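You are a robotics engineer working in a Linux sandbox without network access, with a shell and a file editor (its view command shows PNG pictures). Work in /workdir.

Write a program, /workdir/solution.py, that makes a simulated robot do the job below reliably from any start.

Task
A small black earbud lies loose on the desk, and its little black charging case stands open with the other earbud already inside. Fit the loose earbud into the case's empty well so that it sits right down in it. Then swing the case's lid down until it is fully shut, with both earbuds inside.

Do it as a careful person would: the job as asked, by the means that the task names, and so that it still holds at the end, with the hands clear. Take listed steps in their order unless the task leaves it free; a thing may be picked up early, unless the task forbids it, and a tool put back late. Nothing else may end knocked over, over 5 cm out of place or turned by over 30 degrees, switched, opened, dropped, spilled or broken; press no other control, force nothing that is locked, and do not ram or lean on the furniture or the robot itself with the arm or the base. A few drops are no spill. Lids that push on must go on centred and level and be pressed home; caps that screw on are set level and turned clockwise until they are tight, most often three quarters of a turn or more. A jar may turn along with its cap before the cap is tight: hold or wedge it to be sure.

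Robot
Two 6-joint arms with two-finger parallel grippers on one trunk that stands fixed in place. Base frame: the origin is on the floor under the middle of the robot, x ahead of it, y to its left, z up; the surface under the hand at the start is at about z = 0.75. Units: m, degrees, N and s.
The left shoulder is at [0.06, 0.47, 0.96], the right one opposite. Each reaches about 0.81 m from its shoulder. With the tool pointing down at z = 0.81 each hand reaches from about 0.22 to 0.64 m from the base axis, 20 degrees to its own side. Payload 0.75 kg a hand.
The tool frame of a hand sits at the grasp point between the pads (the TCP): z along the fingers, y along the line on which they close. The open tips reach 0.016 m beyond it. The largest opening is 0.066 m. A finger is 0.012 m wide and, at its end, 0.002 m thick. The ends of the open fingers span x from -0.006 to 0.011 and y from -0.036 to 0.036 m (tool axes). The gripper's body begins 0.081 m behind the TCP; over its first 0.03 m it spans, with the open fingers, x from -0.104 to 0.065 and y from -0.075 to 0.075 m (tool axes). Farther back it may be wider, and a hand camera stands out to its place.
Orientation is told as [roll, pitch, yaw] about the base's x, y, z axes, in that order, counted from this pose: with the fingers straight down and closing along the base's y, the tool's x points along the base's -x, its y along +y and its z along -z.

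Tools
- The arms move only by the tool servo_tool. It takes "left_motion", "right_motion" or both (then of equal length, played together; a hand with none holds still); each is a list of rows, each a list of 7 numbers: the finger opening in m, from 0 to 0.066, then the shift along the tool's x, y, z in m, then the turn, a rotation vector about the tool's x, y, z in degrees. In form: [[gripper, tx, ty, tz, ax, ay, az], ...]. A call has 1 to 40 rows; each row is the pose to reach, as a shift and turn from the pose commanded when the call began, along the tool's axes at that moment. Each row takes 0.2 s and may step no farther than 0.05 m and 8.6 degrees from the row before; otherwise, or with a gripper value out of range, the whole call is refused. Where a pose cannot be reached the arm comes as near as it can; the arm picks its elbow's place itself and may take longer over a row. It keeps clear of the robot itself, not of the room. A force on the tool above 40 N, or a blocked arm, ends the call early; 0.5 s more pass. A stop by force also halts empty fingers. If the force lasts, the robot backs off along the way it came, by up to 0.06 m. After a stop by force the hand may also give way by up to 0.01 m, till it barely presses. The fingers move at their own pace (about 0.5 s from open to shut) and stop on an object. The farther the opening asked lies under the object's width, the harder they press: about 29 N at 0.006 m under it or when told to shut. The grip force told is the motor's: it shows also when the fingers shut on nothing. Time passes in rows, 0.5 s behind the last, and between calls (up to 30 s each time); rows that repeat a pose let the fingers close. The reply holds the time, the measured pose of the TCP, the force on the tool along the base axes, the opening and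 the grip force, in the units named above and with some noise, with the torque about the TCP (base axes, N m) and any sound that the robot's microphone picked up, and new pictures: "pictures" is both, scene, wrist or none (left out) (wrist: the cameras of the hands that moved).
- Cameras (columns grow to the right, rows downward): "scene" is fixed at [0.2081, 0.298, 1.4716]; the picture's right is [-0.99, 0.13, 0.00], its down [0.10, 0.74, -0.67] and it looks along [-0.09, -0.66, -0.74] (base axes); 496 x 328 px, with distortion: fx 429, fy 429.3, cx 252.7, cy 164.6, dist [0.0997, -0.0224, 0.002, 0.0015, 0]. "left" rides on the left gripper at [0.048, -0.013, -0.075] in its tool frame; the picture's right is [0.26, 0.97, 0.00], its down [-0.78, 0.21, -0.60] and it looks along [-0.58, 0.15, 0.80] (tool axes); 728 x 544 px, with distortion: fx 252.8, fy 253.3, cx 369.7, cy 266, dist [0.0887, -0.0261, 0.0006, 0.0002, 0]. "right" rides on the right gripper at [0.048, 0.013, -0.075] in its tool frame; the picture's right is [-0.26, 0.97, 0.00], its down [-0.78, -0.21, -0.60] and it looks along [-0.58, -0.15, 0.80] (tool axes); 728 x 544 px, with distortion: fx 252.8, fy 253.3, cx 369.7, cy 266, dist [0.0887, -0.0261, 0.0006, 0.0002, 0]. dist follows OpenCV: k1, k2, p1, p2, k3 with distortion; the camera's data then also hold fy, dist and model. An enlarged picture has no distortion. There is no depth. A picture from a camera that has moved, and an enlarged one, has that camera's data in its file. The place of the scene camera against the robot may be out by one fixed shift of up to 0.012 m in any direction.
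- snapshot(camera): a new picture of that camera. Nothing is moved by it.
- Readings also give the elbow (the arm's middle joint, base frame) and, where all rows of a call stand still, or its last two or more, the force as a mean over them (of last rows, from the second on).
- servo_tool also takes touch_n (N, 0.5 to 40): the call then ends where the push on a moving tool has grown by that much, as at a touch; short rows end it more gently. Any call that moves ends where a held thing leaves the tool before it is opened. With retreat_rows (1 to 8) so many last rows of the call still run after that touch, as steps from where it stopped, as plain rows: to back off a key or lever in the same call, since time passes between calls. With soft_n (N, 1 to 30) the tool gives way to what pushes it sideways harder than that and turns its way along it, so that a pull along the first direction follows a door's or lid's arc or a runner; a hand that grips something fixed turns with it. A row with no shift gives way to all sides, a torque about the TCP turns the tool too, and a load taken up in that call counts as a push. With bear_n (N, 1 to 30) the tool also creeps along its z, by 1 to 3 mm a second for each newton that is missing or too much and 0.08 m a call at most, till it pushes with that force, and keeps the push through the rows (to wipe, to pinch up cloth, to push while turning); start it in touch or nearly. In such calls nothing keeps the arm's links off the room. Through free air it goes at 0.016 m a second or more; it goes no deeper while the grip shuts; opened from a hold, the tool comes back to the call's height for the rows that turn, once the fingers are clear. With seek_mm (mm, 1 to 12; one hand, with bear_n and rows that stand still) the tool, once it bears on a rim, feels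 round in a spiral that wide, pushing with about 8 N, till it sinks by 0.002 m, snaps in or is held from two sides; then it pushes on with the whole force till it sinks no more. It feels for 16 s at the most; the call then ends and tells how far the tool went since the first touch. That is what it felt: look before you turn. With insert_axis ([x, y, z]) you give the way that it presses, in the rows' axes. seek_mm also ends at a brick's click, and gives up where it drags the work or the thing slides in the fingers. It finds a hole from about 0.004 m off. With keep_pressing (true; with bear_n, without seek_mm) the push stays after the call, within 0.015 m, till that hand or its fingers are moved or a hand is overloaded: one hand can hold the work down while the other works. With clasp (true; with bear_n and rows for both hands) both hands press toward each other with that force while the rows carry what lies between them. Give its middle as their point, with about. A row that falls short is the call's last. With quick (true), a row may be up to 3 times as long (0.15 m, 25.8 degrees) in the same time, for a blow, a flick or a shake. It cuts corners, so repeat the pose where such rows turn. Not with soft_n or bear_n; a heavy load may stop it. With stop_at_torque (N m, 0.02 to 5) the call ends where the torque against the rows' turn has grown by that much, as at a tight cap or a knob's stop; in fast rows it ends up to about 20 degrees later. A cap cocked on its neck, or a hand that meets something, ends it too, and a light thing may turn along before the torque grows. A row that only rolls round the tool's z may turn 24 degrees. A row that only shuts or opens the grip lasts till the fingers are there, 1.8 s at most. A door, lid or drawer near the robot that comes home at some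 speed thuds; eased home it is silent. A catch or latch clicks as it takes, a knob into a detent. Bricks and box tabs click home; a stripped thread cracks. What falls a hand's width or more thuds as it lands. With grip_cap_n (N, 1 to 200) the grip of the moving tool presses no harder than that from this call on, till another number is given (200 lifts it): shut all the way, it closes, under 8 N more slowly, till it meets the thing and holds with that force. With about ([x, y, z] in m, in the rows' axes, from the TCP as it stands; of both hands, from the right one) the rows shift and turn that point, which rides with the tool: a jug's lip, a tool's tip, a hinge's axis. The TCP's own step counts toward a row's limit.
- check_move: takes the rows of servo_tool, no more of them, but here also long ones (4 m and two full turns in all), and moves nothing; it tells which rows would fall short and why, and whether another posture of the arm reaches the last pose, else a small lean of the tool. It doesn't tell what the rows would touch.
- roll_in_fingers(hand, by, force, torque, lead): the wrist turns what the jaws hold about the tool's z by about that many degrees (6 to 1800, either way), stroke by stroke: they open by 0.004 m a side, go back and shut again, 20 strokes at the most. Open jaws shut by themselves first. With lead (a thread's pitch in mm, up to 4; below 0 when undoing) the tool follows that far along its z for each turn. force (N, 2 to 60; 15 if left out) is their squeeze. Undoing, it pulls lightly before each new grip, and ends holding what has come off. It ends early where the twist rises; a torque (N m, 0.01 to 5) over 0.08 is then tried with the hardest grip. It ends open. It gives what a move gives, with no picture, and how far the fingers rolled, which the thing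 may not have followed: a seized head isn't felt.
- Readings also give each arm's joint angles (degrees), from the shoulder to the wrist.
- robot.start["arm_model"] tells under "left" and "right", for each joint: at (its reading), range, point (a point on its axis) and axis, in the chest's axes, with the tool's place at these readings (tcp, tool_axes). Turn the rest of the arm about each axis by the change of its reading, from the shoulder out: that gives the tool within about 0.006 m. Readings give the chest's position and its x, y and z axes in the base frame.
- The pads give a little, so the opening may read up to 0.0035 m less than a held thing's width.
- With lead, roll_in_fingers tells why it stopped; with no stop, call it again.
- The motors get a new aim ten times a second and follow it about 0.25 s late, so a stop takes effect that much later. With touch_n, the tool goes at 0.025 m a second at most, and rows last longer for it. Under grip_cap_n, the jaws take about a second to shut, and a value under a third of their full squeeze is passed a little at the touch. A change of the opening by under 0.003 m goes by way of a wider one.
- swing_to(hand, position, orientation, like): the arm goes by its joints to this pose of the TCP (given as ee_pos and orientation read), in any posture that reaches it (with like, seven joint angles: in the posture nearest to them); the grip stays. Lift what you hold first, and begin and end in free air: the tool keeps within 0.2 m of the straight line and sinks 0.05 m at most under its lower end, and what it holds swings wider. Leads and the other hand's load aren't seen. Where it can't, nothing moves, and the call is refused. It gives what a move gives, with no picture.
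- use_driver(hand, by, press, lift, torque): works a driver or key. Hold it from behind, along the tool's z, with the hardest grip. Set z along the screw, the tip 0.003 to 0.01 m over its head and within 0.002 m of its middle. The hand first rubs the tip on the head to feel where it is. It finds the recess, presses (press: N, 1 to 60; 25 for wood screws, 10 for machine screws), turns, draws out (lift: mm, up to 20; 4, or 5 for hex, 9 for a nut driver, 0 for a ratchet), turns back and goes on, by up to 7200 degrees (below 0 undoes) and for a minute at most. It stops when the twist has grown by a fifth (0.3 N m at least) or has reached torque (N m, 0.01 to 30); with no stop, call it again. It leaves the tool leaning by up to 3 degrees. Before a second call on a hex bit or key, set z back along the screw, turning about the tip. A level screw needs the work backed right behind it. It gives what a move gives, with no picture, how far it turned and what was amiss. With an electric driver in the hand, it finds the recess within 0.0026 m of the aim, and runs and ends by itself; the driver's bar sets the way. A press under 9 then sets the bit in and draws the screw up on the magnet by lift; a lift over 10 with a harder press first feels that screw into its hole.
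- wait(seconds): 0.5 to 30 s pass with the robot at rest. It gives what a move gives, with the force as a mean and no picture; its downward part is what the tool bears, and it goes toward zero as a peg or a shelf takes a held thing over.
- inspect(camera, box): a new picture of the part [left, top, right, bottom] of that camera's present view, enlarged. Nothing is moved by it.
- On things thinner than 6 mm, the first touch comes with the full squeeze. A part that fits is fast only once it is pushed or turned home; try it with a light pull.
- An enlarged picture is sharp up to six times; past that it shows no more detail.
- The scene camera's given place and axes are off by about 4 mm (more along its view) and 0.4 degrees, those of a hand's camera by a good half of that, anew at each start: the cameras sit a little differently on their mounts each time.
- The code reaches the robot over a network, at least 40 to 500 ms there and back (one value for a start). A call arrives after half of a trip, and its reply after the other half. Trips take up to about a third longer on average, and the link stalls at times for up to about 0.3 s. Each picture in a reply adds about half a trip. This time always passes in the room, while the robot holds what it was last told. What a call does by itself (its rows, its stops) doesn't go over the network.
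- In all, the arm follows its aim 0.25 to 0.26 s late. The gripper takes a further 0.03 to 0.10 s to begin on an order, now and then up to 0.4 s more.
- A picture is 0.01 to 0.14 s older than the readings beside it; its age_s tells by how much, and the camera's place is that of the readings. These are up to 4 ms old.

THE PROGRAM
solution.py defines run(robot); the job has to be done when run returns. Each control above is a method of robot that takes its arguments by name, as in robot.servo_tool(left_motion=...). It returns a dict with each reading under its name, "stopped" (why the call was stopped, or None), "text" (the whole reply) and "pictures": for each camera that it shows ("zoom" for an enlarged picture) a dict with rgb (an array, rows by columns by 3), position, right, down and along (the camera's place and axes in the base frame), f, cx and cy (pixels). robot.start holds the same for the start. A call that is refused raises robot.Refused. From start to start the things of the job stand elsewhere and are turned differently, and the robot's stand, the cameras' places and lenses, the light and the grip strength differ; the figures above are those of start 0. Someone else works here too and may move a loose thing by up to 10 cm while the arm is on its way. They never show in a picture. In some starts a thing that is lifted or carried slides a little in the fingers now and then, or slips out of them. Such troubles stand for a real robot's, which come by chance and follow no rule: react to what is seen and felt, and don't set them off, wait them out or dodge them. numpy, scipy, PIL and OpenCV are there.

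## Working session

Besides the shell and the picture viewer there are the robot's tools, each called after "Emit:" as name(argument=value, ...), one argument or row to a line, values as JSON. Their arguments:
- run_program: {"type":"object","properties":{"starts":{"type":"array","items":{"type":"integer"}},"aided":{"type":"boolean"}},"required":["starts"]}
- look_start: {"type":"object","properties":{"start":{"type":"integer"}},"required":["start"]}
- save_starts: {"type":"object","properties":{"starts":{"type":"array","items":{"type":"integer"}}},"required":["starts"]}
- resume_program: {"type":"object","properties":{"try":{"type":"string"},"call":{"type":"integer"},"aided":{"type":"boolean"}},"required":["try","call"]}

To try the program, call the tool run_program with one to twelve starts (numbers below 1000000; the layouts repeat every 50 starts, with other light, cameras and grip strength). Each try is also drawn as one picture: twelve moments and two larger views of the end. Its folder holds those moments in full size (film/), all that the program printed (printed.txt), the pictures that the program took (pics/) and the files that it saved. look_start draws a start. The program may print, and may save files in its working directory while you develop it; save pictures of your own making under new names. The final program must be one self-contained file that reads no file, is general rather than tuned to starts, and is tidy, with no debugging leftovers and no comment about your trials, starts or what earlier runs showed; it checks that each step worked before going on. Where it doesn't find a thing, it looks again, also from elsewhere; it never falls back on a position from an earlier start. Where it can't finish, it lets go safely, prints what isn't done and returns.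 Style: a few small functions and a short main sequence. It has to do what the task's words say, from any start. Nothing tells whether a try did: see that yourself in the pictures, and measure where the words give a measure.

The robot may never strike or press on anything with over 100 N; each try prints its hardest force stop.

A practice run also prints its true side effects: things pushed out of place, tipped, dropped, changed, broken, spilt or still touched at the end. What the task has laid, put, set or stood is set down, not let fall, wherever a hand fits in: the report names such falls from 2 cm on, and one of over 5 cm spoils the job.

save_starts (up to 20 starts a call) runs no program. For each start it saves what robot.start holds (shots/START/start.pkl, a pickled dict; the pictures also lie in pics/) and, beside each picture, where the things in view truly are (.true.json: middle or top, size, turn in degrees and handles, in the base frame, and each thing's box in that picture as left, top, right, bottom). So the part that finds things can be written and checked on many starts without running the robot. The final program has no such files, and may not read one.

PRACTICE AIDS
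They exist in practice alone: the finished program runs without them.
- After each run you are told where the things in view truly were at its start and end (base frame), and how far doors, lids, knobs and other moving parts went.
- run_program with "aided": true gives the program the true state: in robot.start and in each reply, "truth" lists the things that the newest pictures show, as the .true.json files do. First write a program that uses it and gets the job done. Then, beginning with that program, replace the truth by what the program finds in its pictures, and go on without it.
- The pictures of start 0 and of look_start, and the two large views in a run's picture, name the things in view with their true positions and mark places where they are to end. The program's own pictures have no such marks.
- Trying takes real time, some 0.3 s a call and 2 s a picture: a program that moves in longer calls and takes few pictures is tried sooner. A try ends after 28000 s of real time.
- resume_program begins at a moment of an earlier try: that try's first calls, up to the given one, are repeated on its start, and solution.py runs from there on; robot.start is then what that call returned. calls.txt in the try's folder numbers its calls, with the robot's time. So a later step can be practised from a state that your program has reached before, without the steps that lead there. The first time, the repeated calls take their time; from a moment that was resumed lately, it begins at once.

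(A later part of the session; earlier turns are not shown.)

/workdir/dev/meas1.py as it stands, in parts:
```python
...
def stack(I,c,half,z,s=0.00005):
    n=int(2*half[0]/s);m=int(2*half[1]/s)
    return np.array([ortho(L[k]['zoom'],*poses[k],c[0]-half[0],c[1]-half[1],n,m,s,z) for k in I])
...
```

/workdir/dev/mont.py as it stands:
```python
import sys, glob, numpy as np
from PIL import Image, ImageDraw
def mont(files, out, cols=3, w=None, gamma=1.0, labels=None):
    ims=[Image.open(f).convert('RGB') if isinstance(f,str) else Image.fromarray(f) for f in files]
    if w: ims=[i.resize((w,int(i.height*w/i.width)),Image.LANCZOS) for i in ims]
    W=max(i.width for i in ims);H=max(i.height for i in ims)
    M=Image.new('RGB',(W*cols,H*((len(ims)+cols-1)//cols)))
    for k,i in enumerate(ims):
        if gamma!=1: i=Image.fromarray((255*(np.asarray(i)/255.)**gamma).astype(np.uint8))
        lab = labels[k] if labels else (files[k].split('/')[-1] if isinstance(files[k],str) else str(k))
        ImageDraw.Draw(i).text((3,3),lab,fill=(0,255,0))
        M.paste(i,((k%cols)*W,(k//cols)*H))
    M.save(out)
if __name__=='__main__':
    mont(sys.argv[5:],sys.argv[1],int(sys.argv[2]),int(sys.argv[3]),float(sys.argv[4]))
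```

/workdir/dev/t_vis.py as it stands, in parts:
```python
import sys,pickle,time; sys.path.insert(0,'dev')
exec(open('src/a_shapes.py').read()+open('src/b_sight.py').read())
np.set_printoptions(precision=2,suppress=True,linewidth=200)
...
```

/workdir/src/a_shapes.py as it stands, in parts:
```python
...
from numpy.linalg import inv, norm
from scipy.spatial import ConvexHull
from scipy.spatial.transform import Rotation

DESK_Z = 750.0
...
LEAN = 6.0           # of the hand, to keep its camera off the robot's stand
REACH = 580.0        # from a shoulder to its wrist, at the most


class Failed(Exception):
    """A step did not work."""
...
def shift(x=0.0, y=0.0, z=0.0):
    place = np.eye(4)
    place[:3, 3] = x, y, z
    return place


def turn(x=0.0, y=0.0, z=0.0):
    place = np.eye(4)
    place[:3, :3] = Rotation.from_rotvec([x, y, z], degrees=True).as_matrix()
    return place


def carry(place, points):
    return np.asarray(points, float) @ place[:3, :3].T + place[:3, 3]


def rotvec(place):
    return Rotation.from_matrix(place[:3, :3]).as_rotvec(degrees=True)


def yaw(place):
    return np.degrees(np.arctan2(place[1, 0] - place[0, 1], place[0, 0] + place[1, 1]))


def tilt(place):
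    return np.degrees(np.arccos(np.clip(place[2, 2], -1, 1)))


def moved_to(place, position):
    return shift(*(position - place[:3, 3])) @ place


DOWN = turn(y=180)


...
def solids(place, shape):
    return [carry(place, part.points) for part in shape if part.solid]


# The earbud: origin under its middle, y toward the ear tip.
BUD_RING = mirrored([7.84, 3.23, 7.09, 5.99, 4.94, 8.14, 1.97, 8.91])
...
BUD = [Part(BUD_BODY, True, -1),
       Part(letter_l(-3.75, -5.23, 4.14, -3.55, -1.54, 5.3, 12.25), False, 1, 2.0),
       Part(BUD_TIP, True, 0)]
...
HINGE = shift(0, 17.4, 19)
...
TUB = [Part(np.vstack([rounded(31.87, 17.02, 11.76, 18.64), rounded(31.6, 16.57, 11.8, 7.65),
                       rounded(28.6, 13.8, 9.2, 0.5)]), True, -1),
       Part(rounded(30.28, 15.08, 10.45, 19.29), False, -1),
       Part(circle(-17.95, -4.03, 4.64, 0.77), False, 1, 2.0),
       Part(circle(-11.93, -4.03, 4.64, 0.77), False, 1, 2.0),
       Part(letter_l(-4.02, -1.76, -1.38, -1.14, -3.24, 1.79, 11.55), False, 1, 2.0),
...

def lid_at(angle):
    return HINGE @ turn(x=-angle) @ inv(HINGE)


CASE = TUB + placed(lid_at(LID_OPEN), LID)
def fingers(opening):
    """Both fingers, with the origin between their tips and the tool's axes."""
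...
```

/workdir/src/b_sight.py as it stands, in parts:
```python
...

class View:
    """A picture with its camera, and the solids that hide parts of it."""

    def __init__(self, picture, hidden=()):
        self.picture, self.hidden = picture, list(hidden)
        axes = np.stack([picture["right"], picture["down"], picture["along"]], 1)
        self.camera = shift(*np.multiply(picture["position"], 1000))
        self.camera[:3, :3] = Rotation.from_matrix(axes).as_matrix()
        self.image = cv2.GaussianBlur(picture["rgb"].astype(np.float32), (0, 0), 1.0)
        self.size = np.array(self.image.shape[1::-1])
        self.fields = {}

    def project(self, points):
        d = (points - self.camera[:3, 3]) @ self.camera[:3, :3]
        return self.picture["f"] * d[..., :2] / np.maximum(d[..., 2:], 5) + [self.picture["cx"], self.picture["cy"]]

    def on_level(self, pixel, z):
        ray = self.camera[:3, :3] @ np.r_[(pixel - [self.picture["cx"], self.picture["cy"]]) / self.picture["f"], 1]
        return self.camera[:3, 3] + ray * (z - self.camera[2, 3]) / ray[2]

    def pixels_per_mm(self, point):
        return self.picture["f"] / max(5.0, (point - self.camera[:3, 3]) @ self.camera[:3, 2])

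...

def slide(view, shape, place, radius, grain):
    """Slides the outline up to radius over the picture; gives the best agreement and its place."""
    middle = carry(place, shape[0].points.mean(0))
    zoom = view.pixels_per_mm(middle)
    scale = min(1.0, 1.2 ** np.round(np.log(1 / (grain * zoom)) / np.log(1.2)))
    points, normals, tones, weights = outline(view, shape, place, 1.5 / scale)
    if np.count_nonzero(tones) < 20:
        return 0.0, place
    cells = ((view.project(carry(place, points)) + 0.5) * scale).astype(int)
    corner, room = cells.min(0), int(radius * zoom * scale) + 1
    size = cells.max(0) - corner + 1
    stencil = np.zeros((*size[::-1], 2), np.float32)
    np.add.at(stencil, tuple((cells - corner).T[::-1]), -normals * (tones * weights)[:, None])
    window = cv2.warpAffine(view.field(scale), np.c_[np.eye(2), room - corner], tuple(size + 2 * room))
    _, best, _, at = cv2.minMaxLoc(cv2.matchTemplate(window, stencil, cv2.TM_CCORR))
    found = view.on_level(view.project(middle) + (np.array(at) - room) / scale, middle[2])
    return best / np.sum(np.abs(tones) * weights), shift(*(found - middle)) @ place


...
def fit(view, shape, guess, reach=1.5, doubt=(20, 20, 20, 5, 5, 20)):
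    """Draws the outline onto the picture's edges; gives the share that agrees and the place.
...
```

View /workdir/runs/006_start2/film.png

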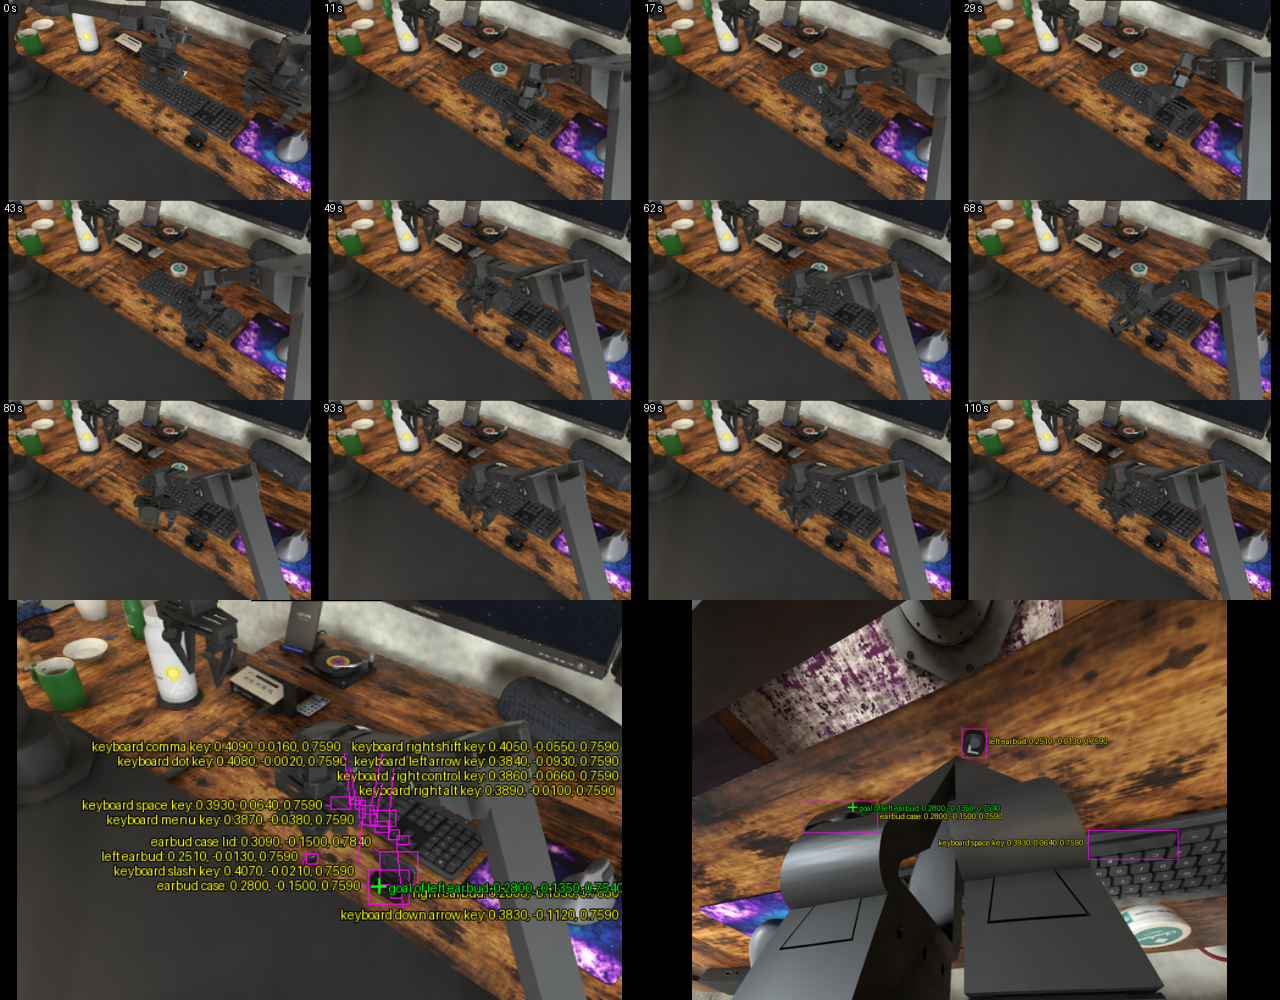

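```bash
cd /workdir; python3 - <<'E'
import sys,pickle; sys.path.insert(0,'dev')
from mont import mont
L=pickle.load(open('runs/006_start2/log.pkl','rb'))
mont([L[k]['zoom']['rgb'] for k in (0,2,4,10,17,18,26,28,29)],'/tmp/m.png',3,480,0.7)
E
```

```text
(no output)
```

View /tmp/m.png

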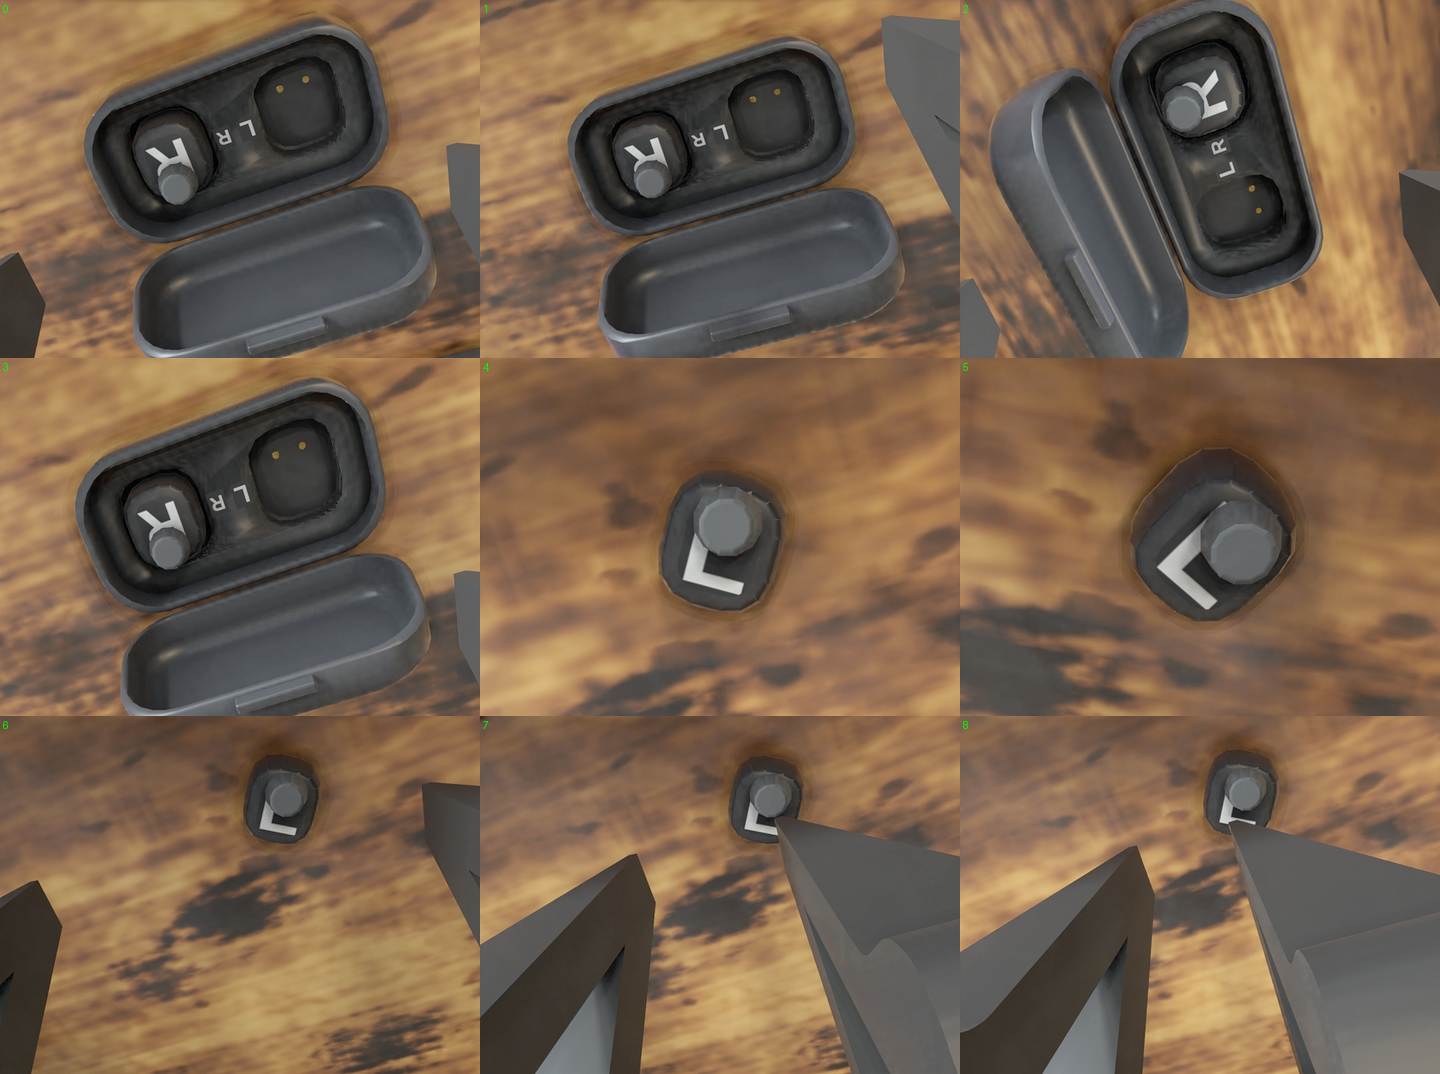

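```bash
cd /workdir; python3 - <<'E'
import sys,pickle; sys.path.insert(0,'dev')
import numpy as np
from scipy.spatial.transform import Rotation as Rot
np.set_printoptions(precision=1,suppress=True,linewidth=200)
L=pickle.load(open('runs/006_start2/log.pkl','rb')); poses=pickle.load(open('runs/006_start2/poses.pkl','rb'))
for k in range(len(L)):
    try: C,R=poses[k]
    except Exception as e: continue
    p=L[k]['zoom']; A=np.stack([p['right'],p['down'],p['along']],1)
    E=R@A.T; tcp=np.array(L[k]['read']['right_ee_pos'])
    tt=C+E@(tcp-p['position'])
    print(k,L[k]['read']['right_orientation'],Rot.from_matrix(E).as_rotvec(degrees=True),(tt-tcp)*1000)
print({k:v for k,v in L[0]['zoom'].items() if k!='rgb'}); print({k:v for k,v in L[0]['full'].items() if k!='rgb'})
E
cat runs/009_start25/out.txt | head -20; cat runs/009_start25/printed.txt | head
```

```text
0 [0.4, -0.6, 0.1] [ 1.2  2.4 -1.7] [-0.9  4.5  2.8]
1 [-1.5, -14.7, 0.2] [ 1.2  2.2 -2. ] [-0.3  1.6  0.6]
2 [-0.4, 14.5, 0.0] [ 1.1  2.4 -1.5] [-0.2  6.8  5.1]
3 [-0.4, 1.3, 44.3] [ 1.1  2.1 -1.9] [-1.2  3.6  3. ]
4 [-0.3, 0.2, 89.9] [ 1.3  2.2 -1.6] [-2.8  2.9  2.7]
5 [0.6, -24.4, 90.0] [ 1.7  2.1 -2. ] [4.9 2.9 4.8]
6 [-0.1, 0.2, 134.4] [ 1.5  2.2 -1.6] [-2.   1.8  2.9]
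7 [0.4, 0.3, -180.0] [ 1.6  2.2 -1.7] [-0.5  1.   2.7]
8 [0.3, -24.6, -179.9] [ 1.6  2.2 -1.3] [0.7 6.  6. ]
9 [0.3, 0.9, 90.2] [ 1.4  2.2 -1.5] [-3.   3.4  3. ]
10 [-1.0, 0.3, 0.4] [ 1.3  2.4 -1.5] [-1.2  5.3  2.9]
11 [0.8, -0.2, -44.8] [ 1.2  2.5 -1.6] [-0.3  3.5  3. ]
12 [0.0, -0.5, -89.3] [ 1.4  2.4 -1.6] [1.5 3.4 2.9]
13 [0.2, -25.0, -90.1] [ 1.2  2.3 -1.2] [-2.9  2.1  1.6]
14 [0.5, 0.0, -90.0] [ 1.   3.  -1.2] [-4.3  0.8  3.8]
15 [0.6, -30.2, -90.5] [ 0.9  2.7 -0.1] [-5.7  0.7  2.5]
16 [-1.9, -1.1, -29.9] [ 0.8  2.8 -1.3] [-5.3  2.5  3.7]
17 [-0.3, 14.6, 0.0] [ 0.8  2.9 -1. ] [-6.1  4.9  6.3]
18 [-1.4, 1.5, 29.7] [ 0.7  2.7 -1.3] [-7.3  2.5  3.9]
19 [-0.7, -26.5, 56.4] [ 0.8  2.3 -2.1] [-0.7 -2.4  2.2]
20 [1.5, -27.4, 87.5] [ 1.   2.7 -1.9] [-1.2  0.4  4.5]
21 [1.0, 1.6, 88.4] [ 0.9  2.7 -1.2] [-8.4  0.7  4.1]
22 [1.9, -29.5, 145.6] [ 1.1  2.7 -1.2] [-3.2  3.3  8.4]
23 [4.2, 0.5, 146.5] [ 1.   2.5 -1.3] [-7.5 -0.9  4. ]
24 [2.3, -3.1, -152.1] [ 1.1  2.7 -1.3] [-5.3 -0.7  3.7]
25 [0.9, -29.9, -133.2] [1.  2.7 0.1] [-5.   1.3  5.8]
26 [-1.9, -0.1, -2.6] [ 0.8  2.9 -1.2] [-6.3  2.6  3.8]
27 [-1.8, 0.0, -3.2] [ 0.8  2.8 -1.2] [-6.6  2.5  3.8]
28 [-2.0, 0.0, -3.0] [ 0.8  2.9 -1.2] [-6.6  2.4  3.8]
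29 [-1.9, -0.2, -2.9] [ 0.8  2.8 -1.2] [-6.4  2.5  3.8]
30 [-1.7, 0.0, -2.9] [ 0.8  2.8 -1.2] [-6.8  2.4  3.8]
31 [-1.6, 0.0, -2.9] [ 0.8  2.9 -1.2] [-6.5  2.6  3.8]
{'position': array([ 0.2, -0.1,  0.9]), 'right': array([0.3, 1. , 0. ]), 'down': array([ 0.8, -0.2,  0.6]), 'along': array([ 0.6, -0.1, -0.8]), 'f': 1006.3, 'cx': 372.5, 'cy': 520.3, 'age_s': 0.025}
{'position': array([ 0.2, -0.1,  0.9]), 'right': array([0.3, 1. , 0. ]), 'down': array([ 0.8, -0.2,  0.6]), 'along': array([ 0.6, -0.1, -0.8]), 'f': 252.8, 'cx': 369.7, 'cy': 266.0, 'fy': 253.3, 'dist': array([ 0.1, -0. ,  0. ,  0. ,  0. ]), 'model': 'radial', 'age_s': 0.028}
top 0.101
lean 0 g 0.026 [(-90, 0.216), (-45, 0.224), (-30, 0.22), (-15, 0.214), (0, 0.205), (15, 0.214), (30, 0.22), (45, 0.224), (90, 0.216), (135, 0.223), (150, 0.22), (165, 0.212), (179, 0.204)]
lean 0 g 0.014 [(-90, 0.216), (-45, 0.224), (-30, 0.22), (-15, 0.214), (0, 0.205), (15, 0.214), (30, 0.22), (45, 0.224), (90, 0.216), (135, 0.223), (150, 0.22), (165, 0.212), (179, 0.204)]
lean 15 g 0.026 [(-90, 0.204), (-45, 0.21), (-30, 0.206), (-15, 0.2), (0, 0.191), (15, 0.2), (30, 0.206), (45, 0.21), (90, 0.204), (135, 0.208), (150, 0.205), (165, 0.198), (179, 0.19)]
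by z [(0.76, 0.234), (0.78, 0.205), (0.8, 0.195), (0.82, 0.191), (0.83, 0.189), (0.84, 0.186)]
dict_keys(['stopped', 'text', 'every row is in reach', 'truth', 'pictures'])
```

```bash
cd /workdir; python3 - <<'E'
s=open('src/a_shapes.py').read()
s=s.replace('''from scipy.spatial.transform import Rotation
''','')
s=s.replace('''REACH = 580.0        # from a shoulder to its wrist, at the most
''','')
s=s.replace('''Rotation.from_rotvec([x, y, z], degrees=True).as_matrix()''','''cv2.Rodrigues(np.radians([x, y, z]))[0]''')
s=s.replace('''Rotation.from_matrix(place[:3, :3]).as_rotvec(degrees=True)''','''Rotation.from_matrix(place[:3, :3]).as_rotvec(degrees=True)''')
s=s.replace('''from scipy.spatial import ConvexHull
''','''from scipy.spatial import ConvexHull
from scipy.spatial.transform import Rotation
''')
s=s.replace('''DOWN = turn(y=180)
''','''def turned(place, by):
    """The place turned about its own origin, by a turn in the base's axes."""
    return moved_to(by @ place, place[:3, 3])


def between(a, b, share):
    return moved_to(turn(*share * rotvec(b @ inv(a))) @ a, (1 - share) * a[:3, 3] + share * b[:3, 3])


def distance(a, b):
    return norm(a[:3, 3] - b[:3, 3])


def angle(a, b):
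    return norm(rotvec(b @ inv(a)))


DOWN = turn(y=180)
''')
s=s.replace('''def lid_at(angle):
    return HINGE @ turn(x=-angle) @ inv(HINGE)''','''def lid_at(swing):
    return HINGE @ turn(x=-swing) @ inv(HINGE)''')
s=s.replace('''# The earbud: origin''','''def clearance(mine, theirs):
    """The least gap between two lists of solids; it errs on the small side."""
    def gap(points, solid):
        faces = ConvexHull(solid).equations
        return (points @ faces[:, :3].T + faces[:, 3]).min(0).max()
    return min(max(gap(a, b), gap(b, a)) for a in mine for b in theirs)


# The earbud: origin''')
open('src/a_shapes.py','w').write(s)

s=open('src/b_sight.py').read()
s=s.replace('''    def __init__(self, picture, hidden=()):
        self.picture, self.hidden = picture, list(hidden)
        axes = np.stack([picture["right"], picture["down"], picture["along"]], 1)
        self.camera = shift(*np.multiply(picture["position"], 1000))
        self.camera[:3, :3] = Rotation.from_matrix(axes).as_matrix()
''','''    def __init__(self, picture, camera, hidden=()):
        self.picture, self.camera, self.hidden = picture, camera, list(hidden)
''')
s=s.replace('''class View:''','''def camera_of(picture):
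    axes = np.stack([picture["right"], picture["down"], picture["along"]], 1)
    return shift(*np.multiply(picture["position"], 1000)) @ turn(*rotvec(axes))


class View:''')
s+='''

def locate(view, shape, guess, radius, doubt=(20, 20, 20, 5, 5, 20)):
    """The share of the outline that agrees and the place of a shape that lies within radius of the guess."""
    tries = [slide(view, shape, guess @ turn(z=twist), radius) for twist in range(-12, 13, 4)]
    _, place = fit(view, shape, max(tries, key=lambda found: found[0])[1], 2.5, doubt)
    return fit(view, shape, place, 1.0, doubt)


def search(view, shape):
    """The likeliest places, best first, of a shape that stands anywhere on the desk in the picture."""
    spots = [view.on_level(np.array([u, v]), DESK_Z) for u in np.linspace(0, view.size[0], 13)[1::2]
             for v in np.linspace(0, view.size[1], 9)[1::2]]
    tries = [slide(view, shape, shift(*spot) @ turn(z=twist), 70 / view.pixels_per_mm(spot))
             for spot in spots for twist in range(0, 360, 12)]
    best = []
    for score, place in sorted(tries, key=lambda found: -found[0])[:60]:
        if all(distance(place, other) > 10 or angle(place, other) > 30 for _, other in best):
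            best.append((score, place))
    return best
'''
s=s.replace('''def slide(view, shape, place, radius, grain):
    """Slides the outline up to radius over the picture; gives the best agreement and its place."""
    middle = carry(place, shape[0].points.mean(0))
''','''def slide(view, shape, place, radius):
    """Slides the outline up to radius over the picture; gives the best agreement and its place."""
    middle = carry(place, shape[0].points.mean(0))
    grain = 0.3 + np.ptp(shape[0].points) / 160
''')
open('src/b_sight.py','w').write(s)
E
cat > src/c_hand.py <<'E'


# ---------------------------------------------------------------- hands

class Arm:
    """The joints of an arm, from the robot's model of it."""

    def __init__(self, start, side):
        model, used = start["arm_model"][side], [0, 1, 3, 4, 5, 6]
        chest = np.multiply(start["chest position"], 1000)
        self.at, self.axes = np.array(model["at"])[used], np.array(model["axis"])[used]
        self.points = np.array(model["point"])[used] * 1000 + chest
        self.tool = shift(*np.multiply(model["tcp"], 1000) + chest) @ turn(*rotvec(np.transpose(model["tool_axes"])))

    def forward(self, joints):
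        """The tool's place, and how it shifts and turns with each joint."""
        link, points, axes = np.eye(4), [], []
        for point, axis, by in zip(self.points, self.axes, joints - self.at):
            points.append(carry(link, point))
            axes.append(link[:3, :3] @ axis)
            link = link @ shift(*point) @ turn(*axis * by) @ shift(*-point)
        tool = link @ self.tool
        return tool, np.c_[np.radians(np.cross(axes, tool[:3, 3] - points)), axes].T

    def solve(self, tool, joints):
        for _ in range(30):
            now, slopes = self.forward(joints)
            step = np.linalg.solve(slopes, np.r_[tool[:3, 3] - now[:3, 3], rotvec(tool @ inv(now))])
            joints = joints + step / max(1, np.abs(step).max() / 20)
            if np.abs(step).max() < 0.05:
                return (joints + 180) % 360 - 180
        raise Failed("a place is out of the arm's reach")

    def lags(self, joints):
        """How far each joint trails its aim, going down and going up; it grows with the arm's reach."""
        reach = norm((self.forward(joints)[0][:3, 3] - self.points[1])[:2]) / 1000
        return np.array([[-0.22, -4.4 * reach, -1.45 * reach, -0.3, -0.35, -0.3],
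                         [0.22, 0.3, 1.7 * reach, 0.3, 0.35, 0.3]])


class Hand:
    """An arm with its gripper and camera. Its place lies between the fingertips and has the tool's axes."""

    def __init__(self, robot, side):
        self.robot, self.side, self.arm = robot, side, Arm(robot.start, side)
        self.joints = self.arm.at
        self.note(robot.start)
        self.lens = robot.start["pictures"][side]
        self.mount = inv(self.tool) @ camera_of(self.lens)
        self.tips = shift(2.4, 0, 16)   # in the tool's frame, until the camera has measured them
        self.skew = np.eye(4)           # turns the tool as read into the tool as it is
        self.play = np.ones(6)          # of the joints, as a multiple of the usual lags
        self.slack = self.arm.lags(self.joints).mean(0)
        self.asked = self.opening

    def note(self, reply):
        roll, pitch, heading = reply[self.side + "_orientation"]
        self.tool = (shift(*np.multiply(reply[self.side + "_ee_pos"], 1000))
                     @ turn(z=heading) @ turn(y=pitch) @ turn(x=roll) @ DOWN)
        self.joints = self.arm.solve(self.tool, self.joints)
        self.opening = 1000 * reply[self.side + "_opening"]

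    @property
    def place(self):
        return turned(self.tool, self.skew) @ self.tips

    def joints_at(self, place, near):
        return self.arm.solve(turned(place @ inv(self.tips), inv(self.skew)), near)

    def path(self, goal):
        """Joint angles along the straight line to the goal, turning the way that the wrist's range allows."""
        start, way = self.place, [self.joints]
        change = self.joints_at(goal, self.joints) - self.joints
        spin = change[0] * self.arm.axes[0, 2] + change[5] * self.arm.axes[5, 2]
        count = int(max(distance(start, goal) / 25, abs(spin) / 7, angle(start, goal) / 7)) + 1
        for share in np.linspace(0, 1, count + 1)[1:]:
            place = between(start, turned(goal, turn(z=-spin)), share)
            way.append(self.joints_at(turned(place, turn(z=share * spin)), way[-1]))
        return way

    def rows(self, aims):
        """The rows that lead from the first of these tool places through the others."""
        steps = [inv(aims[0]) @ aim for aim in aims[1:]]
        return {self.side + "_motion": [[self.asked / 1000, *map(float, step[:3, 3] / 1000), *map(float, rotvec(step))]
                                        for step in steps]}

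    def reaches(self, goal):
        """Whether the joints get there, well inside their ranges."""
        try:
            joints = self.joints_at(goal, self.joints)
        except Failed:
            return False
        return joints[2] > 28 and abs(joints[5]) < 165

    def keeps_clear(self, goal):
        """Whether the hand keeps clear of the robot itself, even a little lower and nearer than the goal."""
        way = self.path(shift(-5, 0, -3) @ goal)
        aims = [self.arm.forward(joints)[0] for joints in [self.joints + self.slack] + way[:0:-6][::-1]]
        return self.robot.check_move(**self.rows(aims))["every row is in reach"]

    def drive(self, aims):
        steps = aims[:1]
        for a, b in zip(aims, aims[1:]):
            count = int(max(distance(a, b) / 45, angle(a, b) / 8.4)) + 1
            steps += [between(a, b, (k + 1) / count) for k in range(count)]
        for k in range(0, len(steps) - 1, 20):
            reply = self.robot.servo_tool(**self.rows(steps[k:k + 21]))
            self.note(reply)
            if reply["stopped"]:
                self.slack = self.arm.lags(self.joints).mean(0)
                raise Failed(f"a move was stopped: {reply['stopped']}")

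    def move(self, goal, touching=False):
        """Goes straight to the goal, leading each joint by its lag, and learns from what is left over."""
        way, slack, start = self.path(goal), self.slack, self.place
        aims = [self.joints + slack]
        for a, b in zip(way, way[1:]):
            lags = self.arm.lags(b)
            low, high = lags.mean(0) + (lags - lags.mean(0)) * self.play
            driven = np.clip(np.abs(b - a) / 0.04 - 0.5, 0, 1)
            slack = slack + driven * (np.where(b > a, high, low) - slack)
            aims += [a + slack, b + slack] if len(aims) == 1 else [b + slack]
        self.drive([self.arm.forward(joints)[0] for joints in aims + aims[-1:]])
        miss, taken_up = way[-1] - self.joints, (slack - self.slack) / (high - low)
        if not touching and distance(start, goal) < 30 and angle(start, goal) < 10:
            self.play = np.clip(self.play * (1 + 0.5 * miss * np.clip(taken_up, -1, 1) / (high - low)), 0.5, 1.7)
        self.slack = slack + miss if touching else np.clip(slack + miss * (1 - driven), low, high)

    def settle(self, goal, within=1.5):
        for _ in range(4):
            self.move(goal)
            if distance(self.place, goal) < within:
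                return

    def set_opening(self, opening):
        self.asked = opening
        self.drive([self.tool] * 3)

    def view(self, box, hidden=()):
        """An enlarged picture of this part of the camera's view."""
        picture = self.robot.inspect(camera=self.side, box=[int(side) for side in box])["pictures"]["zoom"]
        tool = turned(camera_of(picture) @ inv(self.mount), self.skew)
        return View(picture, tool @ self.mount, solids(tool @ self.tips, fingers(self.opening)) + list(hidden))

    def view_of(self, shape, place, margin):
        """An enlarged picture of a shape, with a margin round it."""
        whole = View(self.lens, self.place @ inv(self.tips) @ self.mount)
        pixels = whole.project(np.vstack(solids(place, shape)))
        half = np.ptp(pixels, axis=0) / 2 + margin * whole.pixels_per_mm(place[:3, 3]) + 4
        half = np.array([4, 3]) * np.clip(max(half / [4, 3]), 15.2, 80)
        middle = np.clip((pixels.min(0) + pixels.max(0)) / 2, half, whole.size - half)
        return self.view([*middle - half, *middle + half])

    def level(self, place):
        """Corrects the readings by the seeming tilt of a thing that stands on the desk; gives its place."""
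        righting = np.degrees(np.cross(place[:3, 2], [0, 0, 1]))
        self.skew = turn(*0.6 * righting) @ self.skew
        place = shift(*self.tool[:3, 3]) @ turn(*0.6 * righting) @ shift(*-self.tool[:3, 3]) @ place
        return turned(place @ shift(z=10), turn(*0.4 * righting)) @ shift(z=-10)
E
cat > dev/hooks.py <<'E'


# ================= dev hooks
import pickle as _pk, time as _time
np.set_printoptions(precision=2, suppress=True, linewidth=200)
_out = open('log.txt', 'w'); _views = []; _state = {}
def log(*a):
    print('%6.1f' % _state.get('t', 0), '#%d' % _state.get('n', 0), *a, file=_out); _out.flush()
def P(place): return '[%.1f %.1f %.1f | %.1f %.1f %.1f]' % (*place[:3, 3], *rotvec(place))
def H(place): return '[%.1f %.1f %.1f | yaw %.1f tilt %.1f]' % (*place[:3, 3], yaw(place @ DOWN), tilt(place @ DOWN))
class _Robot:
    def __init__(s, r): s._r = r; s.start = r.start; s.Refused = r.Refused
    def __getattr__(s, name):
        f = getattr(s._r, name)
        def g(**kw):
            r = f(**kw); _state['n'] = _state.get('n', 0) + 1
            if 't' in r: _state['t'] = r['t']; _state['reply'] = r
            if r.get('stopped'): log('STOPPED', r['stopped'], '|', r['text'][:600].replace('\n', ' / '))
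            for k in r:
                if 'sound' in k and r[k]: log('SOUND', k, r[k])
            if r.get('truth') and r.get('pictures'):
                T = {t['name']: t for t in r['truth']}; _state['truth'] = T
                e, c, l = T.get('left earbud'), T.get('earbud case'), T.get('earbud case lid')
                log('   truth', e and (e.get('centre'), e.get('yaw'), e.get('tilt')), c and (c.get('centre'), c.get('yaw'), c.get('tilt')), l and l.get('now'))
            return r
        return g
_move = Hand.move
def _mv(s, goal, *a, **k):
    d = distance(s.place, goal); _move(s, goal, *a, **k)
    log('move', s.side[0], H(goal), 'd %.1f' % d, 'err', s.place[:3, 3] - goal[:3, 3], rotvec(s.place @ inv(goal)), 'play', s.play, 'F', _state['reply'][s.side + '_wrist_force'])
Hand.move = _mv
_so = Hand.set_opening
def _s(s, o, *a, **k):
    _so(s, o, *a, **k); log('opening', o, '->', s.opening, _state['reply'][s.side + '_gripper_force'], H(s.place))
Hand.set_opening = _s
def _rec(kind, view, shape, guess, res):
    key = id(view.picture)
    ok, enc = cv2.imencode('.jpg', view.picture['rgb'][..., ::-1], [cv2.IMWRITE_JPEG_QUALITY, 97])
    _views.append(dict(kind=kind, n=_state.get('n', 0), pic={k: v for k, v in view.picture.items() if k != 'rgb'}, jpg=enc, camera=view.camera.copy(), hidden=list(view.hidden),
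                       shape=[tuple(p) for p in shape], guess=guess, res=res, truth={k: v for k, v in _state.get('truth', {}).items() if 'earbud' in k}))
_locate = locate
def locate(view, shape, guess, *a, **k):
    res = _locate(view, shape, guess, *a, **k); _rec('locate', view, shape, guess, res)
    log('locate v%d' % (len(_views) - 1), len(shape), 'share %.2f' % res[0], P(res[1]), 'vs guess', P(inv(guess) @ res[1]))
    return res
_search = search
def search(view, shape, *a, **k):
    t = _time.process_time(); res = _search(view, shape, *a, **k); _rec('search', view, shape, None, res[0])
    log('search v%d' % (len(_views) - 1), len(shape), '%.1fs' % (_time.process_time() - t), *['%.2f %s' % (s, P(p)) for s, p in res[:4]])
    return res
_run = run
def run(robot):
    try: _run(_Robot(robot))
    except Exception:
        import traceback; log(traceback.format_exc()); raise
    finally: _pk.dump(_views, open('views.pkl', 'wb'))
E
cat > build.sh <<'E'
#!/bin/bash
# usage: build.sh [extra files]   (dev build with hooks);  build.sh final
cd /workdir
if [ "$1" = final ]; then cat src/*.py > solution.py; else cat src/*.py "$@" dev/hooks.py > solution.py; fi
python3 -m py_compile solution.py && wc -l solution.py
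E
chmod +x build.sh
cat > dev/e6.py <<'E'

def run(robot):
    right, left = Hand(robot, 'right'), Hand(robot, 'left')
    left.move(shift(300, 250, 985) @ DOWN)
    for y in (0, -170):
        right.move(shift(280, y, 905) @ turn(y=LEAN) @ DOWN)
        v = right.view([250, 150, 490, 330]); v.hidden = []
        s, p = locate(v, fingers(right.opening), right.place, 5, (5, 5, 5, .01, .01, .01))
        log('tips', s, P(right.tips @ inv(right.place) @ p))
        v = right.view([182, 10, 546, 282])
        for shape in (BUD, TUB):
            for s, g in search(v, shape)[:1]:
                sh = CASE if shape is TUB else shape
                s, p = locate(right.view_of(sh, g, 10), sh, g, 6)
    rng = np.random.default_rng(0)
    c = shift(280, -100, 830) @ turn(y=LEAN) @ DOWN
    right.settle(c, 0.5)
    for k in range(6):
        d = rng.normal(size=3) * [3, 3, 1]
        right.settle(shift(*d) @ shift(z=20) @ c, 0.5)
        for h in (10, 5, 0):
            d += rng.normal(size=3) * 0.7
            right.settle(shift(*d) @ shift(z=h) @ c, 0.5)
        a = right.place; right.note(robot.wait(seconds=3)); log('creep', right.place[:3, 3] - a[:3, 3])
E
./build.sh dev/e6.py
```

```text
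562 solution.py
```

Emit:
run_program(
  starts=[0,4],
  aided=true,
)

```text
start 0: the program ran to its end; ended at 231 s after 114 calls; force stops 0; side effects: none; picture: runs/010_start0/film.png
truly, at the start (base frame, m): left earbud middle [0.246, -0.07, 0.759], turned 6.0 degrees; left earbud well top [0.28, -0.135, 0.754], turned -88.0 degrees; earbud case lid middle [0.309, -0.15, 0.784], turned to 105.0 degrees (shut 0.0, open 105.0); left monitor power button middle [0.493, -0.266, 1.101], slid to -0.0 (shut 0.0, open 0.002); keyboard right alt key middle [0.389, -0.01, 0.759], slid to -0.0 (shut 0.0, open 0.002); keyboard menu key middle [0.387, -0.038, 0.759], slid to -0.0 (shut 0.0, open 0.002); keyboard dot key middle [0.408, -0.002, 0.759], slid to -0.0 (shut 0.0, open 0.002); keyboard slash key middle [0.407, -0.021, 0.759], slid to -0.0 (shut 0.0, open 0.002); keyboard comma key middle [0.409, 0.016, 0.759], slid to -0.0 (shut 0.0, open 0.002); keyboard right control key middle [0.386, -0.066, 0.759], slid to -0.0 (shut 0.0, open 0.002); keyboard m key middle [0.41, 0.035, 0.759], slid to -0.0 (shut 0.0, open 0.002); keyboard right shift key middle [0.405, -0.055, 0.759], slid to -0.0 (shut 0.0, open 0.002); keyboard semicolon key middle [0.426, -0.012, 0.759], slid to -0.0 (shut 0.0, open 0.002); keyboard l key middle [0.427, 0.006, 0.759], slid to -0.0 (shut 0.0, open 0.002); keyboard quote key middle [0.425, -0.031, 0.759], slid to -0.0 (shut 0.0, open 0.002); keyboard space key middle [0.393, 0.064, 0.759], slid to -0.0 (shut 0.0, open 0.002)
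truly, at the end (base frame, m): left earbud middle [0.246, -0.07, 0.759], turned 6.0 degrees; left earbud well top [0.28, -0.135, 0.754], turned -88.0 degrees; earbud case lid middle [0.309, -0.15, 0.784], turned to 105.0 degrees (shut 0.0, open 105.0); earbud case middle [0.28, -0.15, 0.759], turned -90.0 degrees; right earbud middle [0.28, -0.165, 0.763], turned -90.0 degrees; keyboard down arrow key middle [0.383, -0.112, 0.759], slid to -0.0 (shut 0.0, open 0.002); keyboard left arrow key middle [0.384, -0.093, 0.759], slid to -0.0 (shut 0.0, open 0.002); keyboard right arrow key middle [0.382, -0.13, 0.759], slid to -0.0 (shut 0.0, open 0.002); keyboard right control key middle [0.386, -0.066, 0.759], slid to -0.0 (shut 0.0, open 0.002); keyboard keypad zero key middle [0.38, -0.163, 0.759], slid to -0.0 (shut 0.0, open 0.002); keyboard up arrow key middle [0.402, -0.113, 0.759], slid to -0.0 (shut 0.0, open 0.002); keyboard menu key middle [0.387, -0.038, 0.759], slid to -0.0 (shut 0.0, open 0.002); keyboard keypad one key middle [0.399, -0.154, 0.759], slid to -0.0 (shut 0.0, open 0.002); keyboard right shift key middle [0.405, -0.055, 0.759], slid to -0.0 (shut 0.0, open 0.002); keyboard keypad dot key middle [0.379, -0.19, 0.759], slid to -0.0 (shut 0.0, open 0.002); keyboard keypad two key middle [0.398, -0.173, 0.759], slid to -0.0 (shut 0.0, open 0.002)
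truly, parts that move: earbud case lid turns from 0 (shut) to 105 (open) degrees: 105 at the start, 105 to 105 on the way, 105 at the end; left monitor power button slides from 0 (shut) to 2 (open) mm: -0 at the start, -0 to -0 on the way, -0 at the end; keyboard right alt key slides from 0 (shut) to 2 (open) mm: -0 at the start, -0 to -0 on the way, -0 at the end; keyboard menu key slides from 0 (shut) to 2 (open) mm: -0 at the start, -0 to -0 on the way, -0 at the end; keyboard dot key slides from 0 (shut) to 2 (open) mm: -0 at the start, -0 to -0 on the way, -0 at the end; keyboard slash key slides from 0 (shut) to 2 (open) mm: -0 at the start, -0 to -0 on the way, -0 at the end; keyboard comma key slides from 0 (shut) to 2 (open) mm: -0 at the start, -0 to -0 on the way, -0 at the end; keyboard right control key slides from 0 (shut) to 2 (open) mm: -0 at the start, -0 to -0 on the way, -0 at the end

start 4: the program crashed; ended at 4 s after 2 calls; force stops 0; side effects: none; picture: runs/010_start4/film.png
truly, at the start (base frame, m): left earbud middle [0.31, -0.016, 0.759], turned 103.0 degrees; left earbud well top [0.28, -0.135, 0.754], turned -88.0 degrees; earbud case lid middle [0.309, -0.15, 0.784], turned to 105.0 degrees (shut 0.0, open 105.0); keyboard right alt key middle [0.389, -0.01, 0.759], slid to -0.0 (shut 0.0, open 0.002); keyboard menu key middle [0.387, -0.038, 0.759], slid to -0.0 (shut 0.0, open 0.002); keyboard right control key middle [0.386, -0.066, 0.759], slid to -0.0 (shut 0.0, open 0.002); keyboard slash key middle [0.407, -0.021, 0.759], slid to -0.0 (shut 0.0, open 0.002); keyboard dot key middle [0.408, -0.002, 0.759], slid to -0.0 (shut 0.0, open 0.002); keyboard right shift key middle [0.405, -0.055, 0.759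], slid to -0.0 (shut 0.0, open 0.002); keyboard left arrow key middle [0.384, -0.093, 0.759], slid to -0.0 (shut 0.0, open 0.002); keyboard comma key middle [0.409, 0.016, 0.759], slid to -0.0 (shut 0.0, open 0.002); keyboard space key middle [0.393, 0.064, 0.759], slid to -0.0 (shut 0.0, open 0.002); keyboard m key middle [0.41, 0.035, 0.759], slid to -0.0 (shut 0.0, open 0.002); keyboard down arrow key middle [0.383, -0.112, 0.759], slid to -0.0 (shut 0.0, open 0.002); keyboard quote key middle [0.425, -0.031, 0.759], slid to -0.0 (shut 0.0, open 0.002); keyboard semicolon key middle [0.426, -0.012, 0.759], slid to -0.0 (shut 0.0, open 0.002)
truly, at the end (base frame, m): left earbud middle [0.31, -0.016, 0.759], turned 103.0 degrees; left earbud well top [0.28, -0.135, 0.754], turned -88.0 degrees; earbud case lid middle [0.309, -0.15, 0.784], turned to 105.0 degrees (shut 0.0, open 105.0); cord sleeve middle [0.316, 0.349, 0.758], turned -87.0 degrees; keyboard control key middle [0.4, 0.184, 0.759], slid to -0.0 (shut 0.0, open 0.002); keyboard function key middle [0.398, 0.158, 0.759], slid to -0.0 (shut 0.0, open 0.002); keyboard shift key middle [0.418, 0.176, 0.759], slid to -0.0 (shut 0.0, open 0.002); headphone lead middle [0.403, 0.353, 0.758]; keyboard alt key middle [0.397, 0.135, 0.759], slid to -0.0 (shut 0.0, open 0.002); keyboard caps lock key middle [0.437, 0.179, 0.759], slid to -0.0 (shut 0.0, open 0.002); keyboard z key middle [0.416, 0.146, 0.759], slid to -0.0 (shut 0.0, open 0.002); keyboard a key middle [0.435, 0.154, 0.759], slid to -0.0 (shut 0.0, open 0.002); keyboard x key middle [0.415, 0.127, 0.759], slid to -0.0 (shut 0.0, open 0.002); keyboard tab key middle [0.455, 0.18, 0.759], slid to -0.0 (shut 0.0, open 0.002); keyboard s key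 middle [0.434, 0.135, 0.759], slid to -0.0 (shut 0.0, open 0.002); keyboard q key middle [0.454, 0.157, 0.759], slid to -0.0 (shut 0.0, open 0.002)
truly, parts that move: earbud case lid turns from 0 (shut) to 105 (open) degrees: 105 at the start, 105 to 105 on the way, 105 at the end; keyboard right alt key slides from 0 (shut) to 2 (open) mm: -0 at the start, -0 to -0 on the way, -0 at the end; keyboard menu key slides from 0 (shut) to 2 (open) mm: -0 at the start, -0 to -0 on the way, -0 at the end; keyboard right control key slides from 0 (shut) to 2 (open) mm: -0 at the start, -0 to -0 on the way, -0 at the end; keyboard slash key slides from 0 (shut) to 2 (open) mm: -0 at the start, -0 to -0 on the way, -0 at the end; keyboard dot key slides from 0 (shut) to 2 (open) mm: -0 at the start, -0 to -0 on the way, -0 at the end; keyboard right shift key slides from 0 (shut) to 2 (open) mm: -0 at the start, -0 to -0 on the way, -0 at the end; keyboard left arrow key slides from 0 (shut) to 2 (open) mm: -0 at the start, -0 to -0 on the way, -0 at the end
Traceback (most recent call last):
  File "solution.py", line 559, in run
    try: _run(_Robot(robot))
         ~~~~^^^^^^^^^^^^^^^
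  File "solution.py", line 488, in run
    right.move(shift(280, y, 905) @ turn(y=LEAN) @ DOWN)
    ~~~~~~~~~~^^^^^^^^^^^^^^^^^^^^^^^^^^^^^^^^^^^^^^^^^^
  File "solution.py", line 535, in _mv
    d = distance(s.place, goal); _move(s, goal, *a, **k)
                                 ~~~~~^^^^^^^^^^^^^^^^^^
  File "solution.py", line 446, in move
    self.drive([self.arm.forward(joints)[0] for joints in aims + aims[-1:]])
    ~~~~~~~~~~^^^^^^^^^^^^^^^^^^^^^^^^^^^^^^^^^^^^^^^^^^^^^^^^^^^^^^^^^^^^^^
  File "solution.py", line 430, in drive
    reply = self.robot.servo_tool(**self.rows(steps[k:k + 21]))
  File "solution.py", line 522, in g
    r = f(**kw); _state['n'] = _state.get('n', 0) + 1
Refused: 0.0661 is not a number from 0 to 0.066
```

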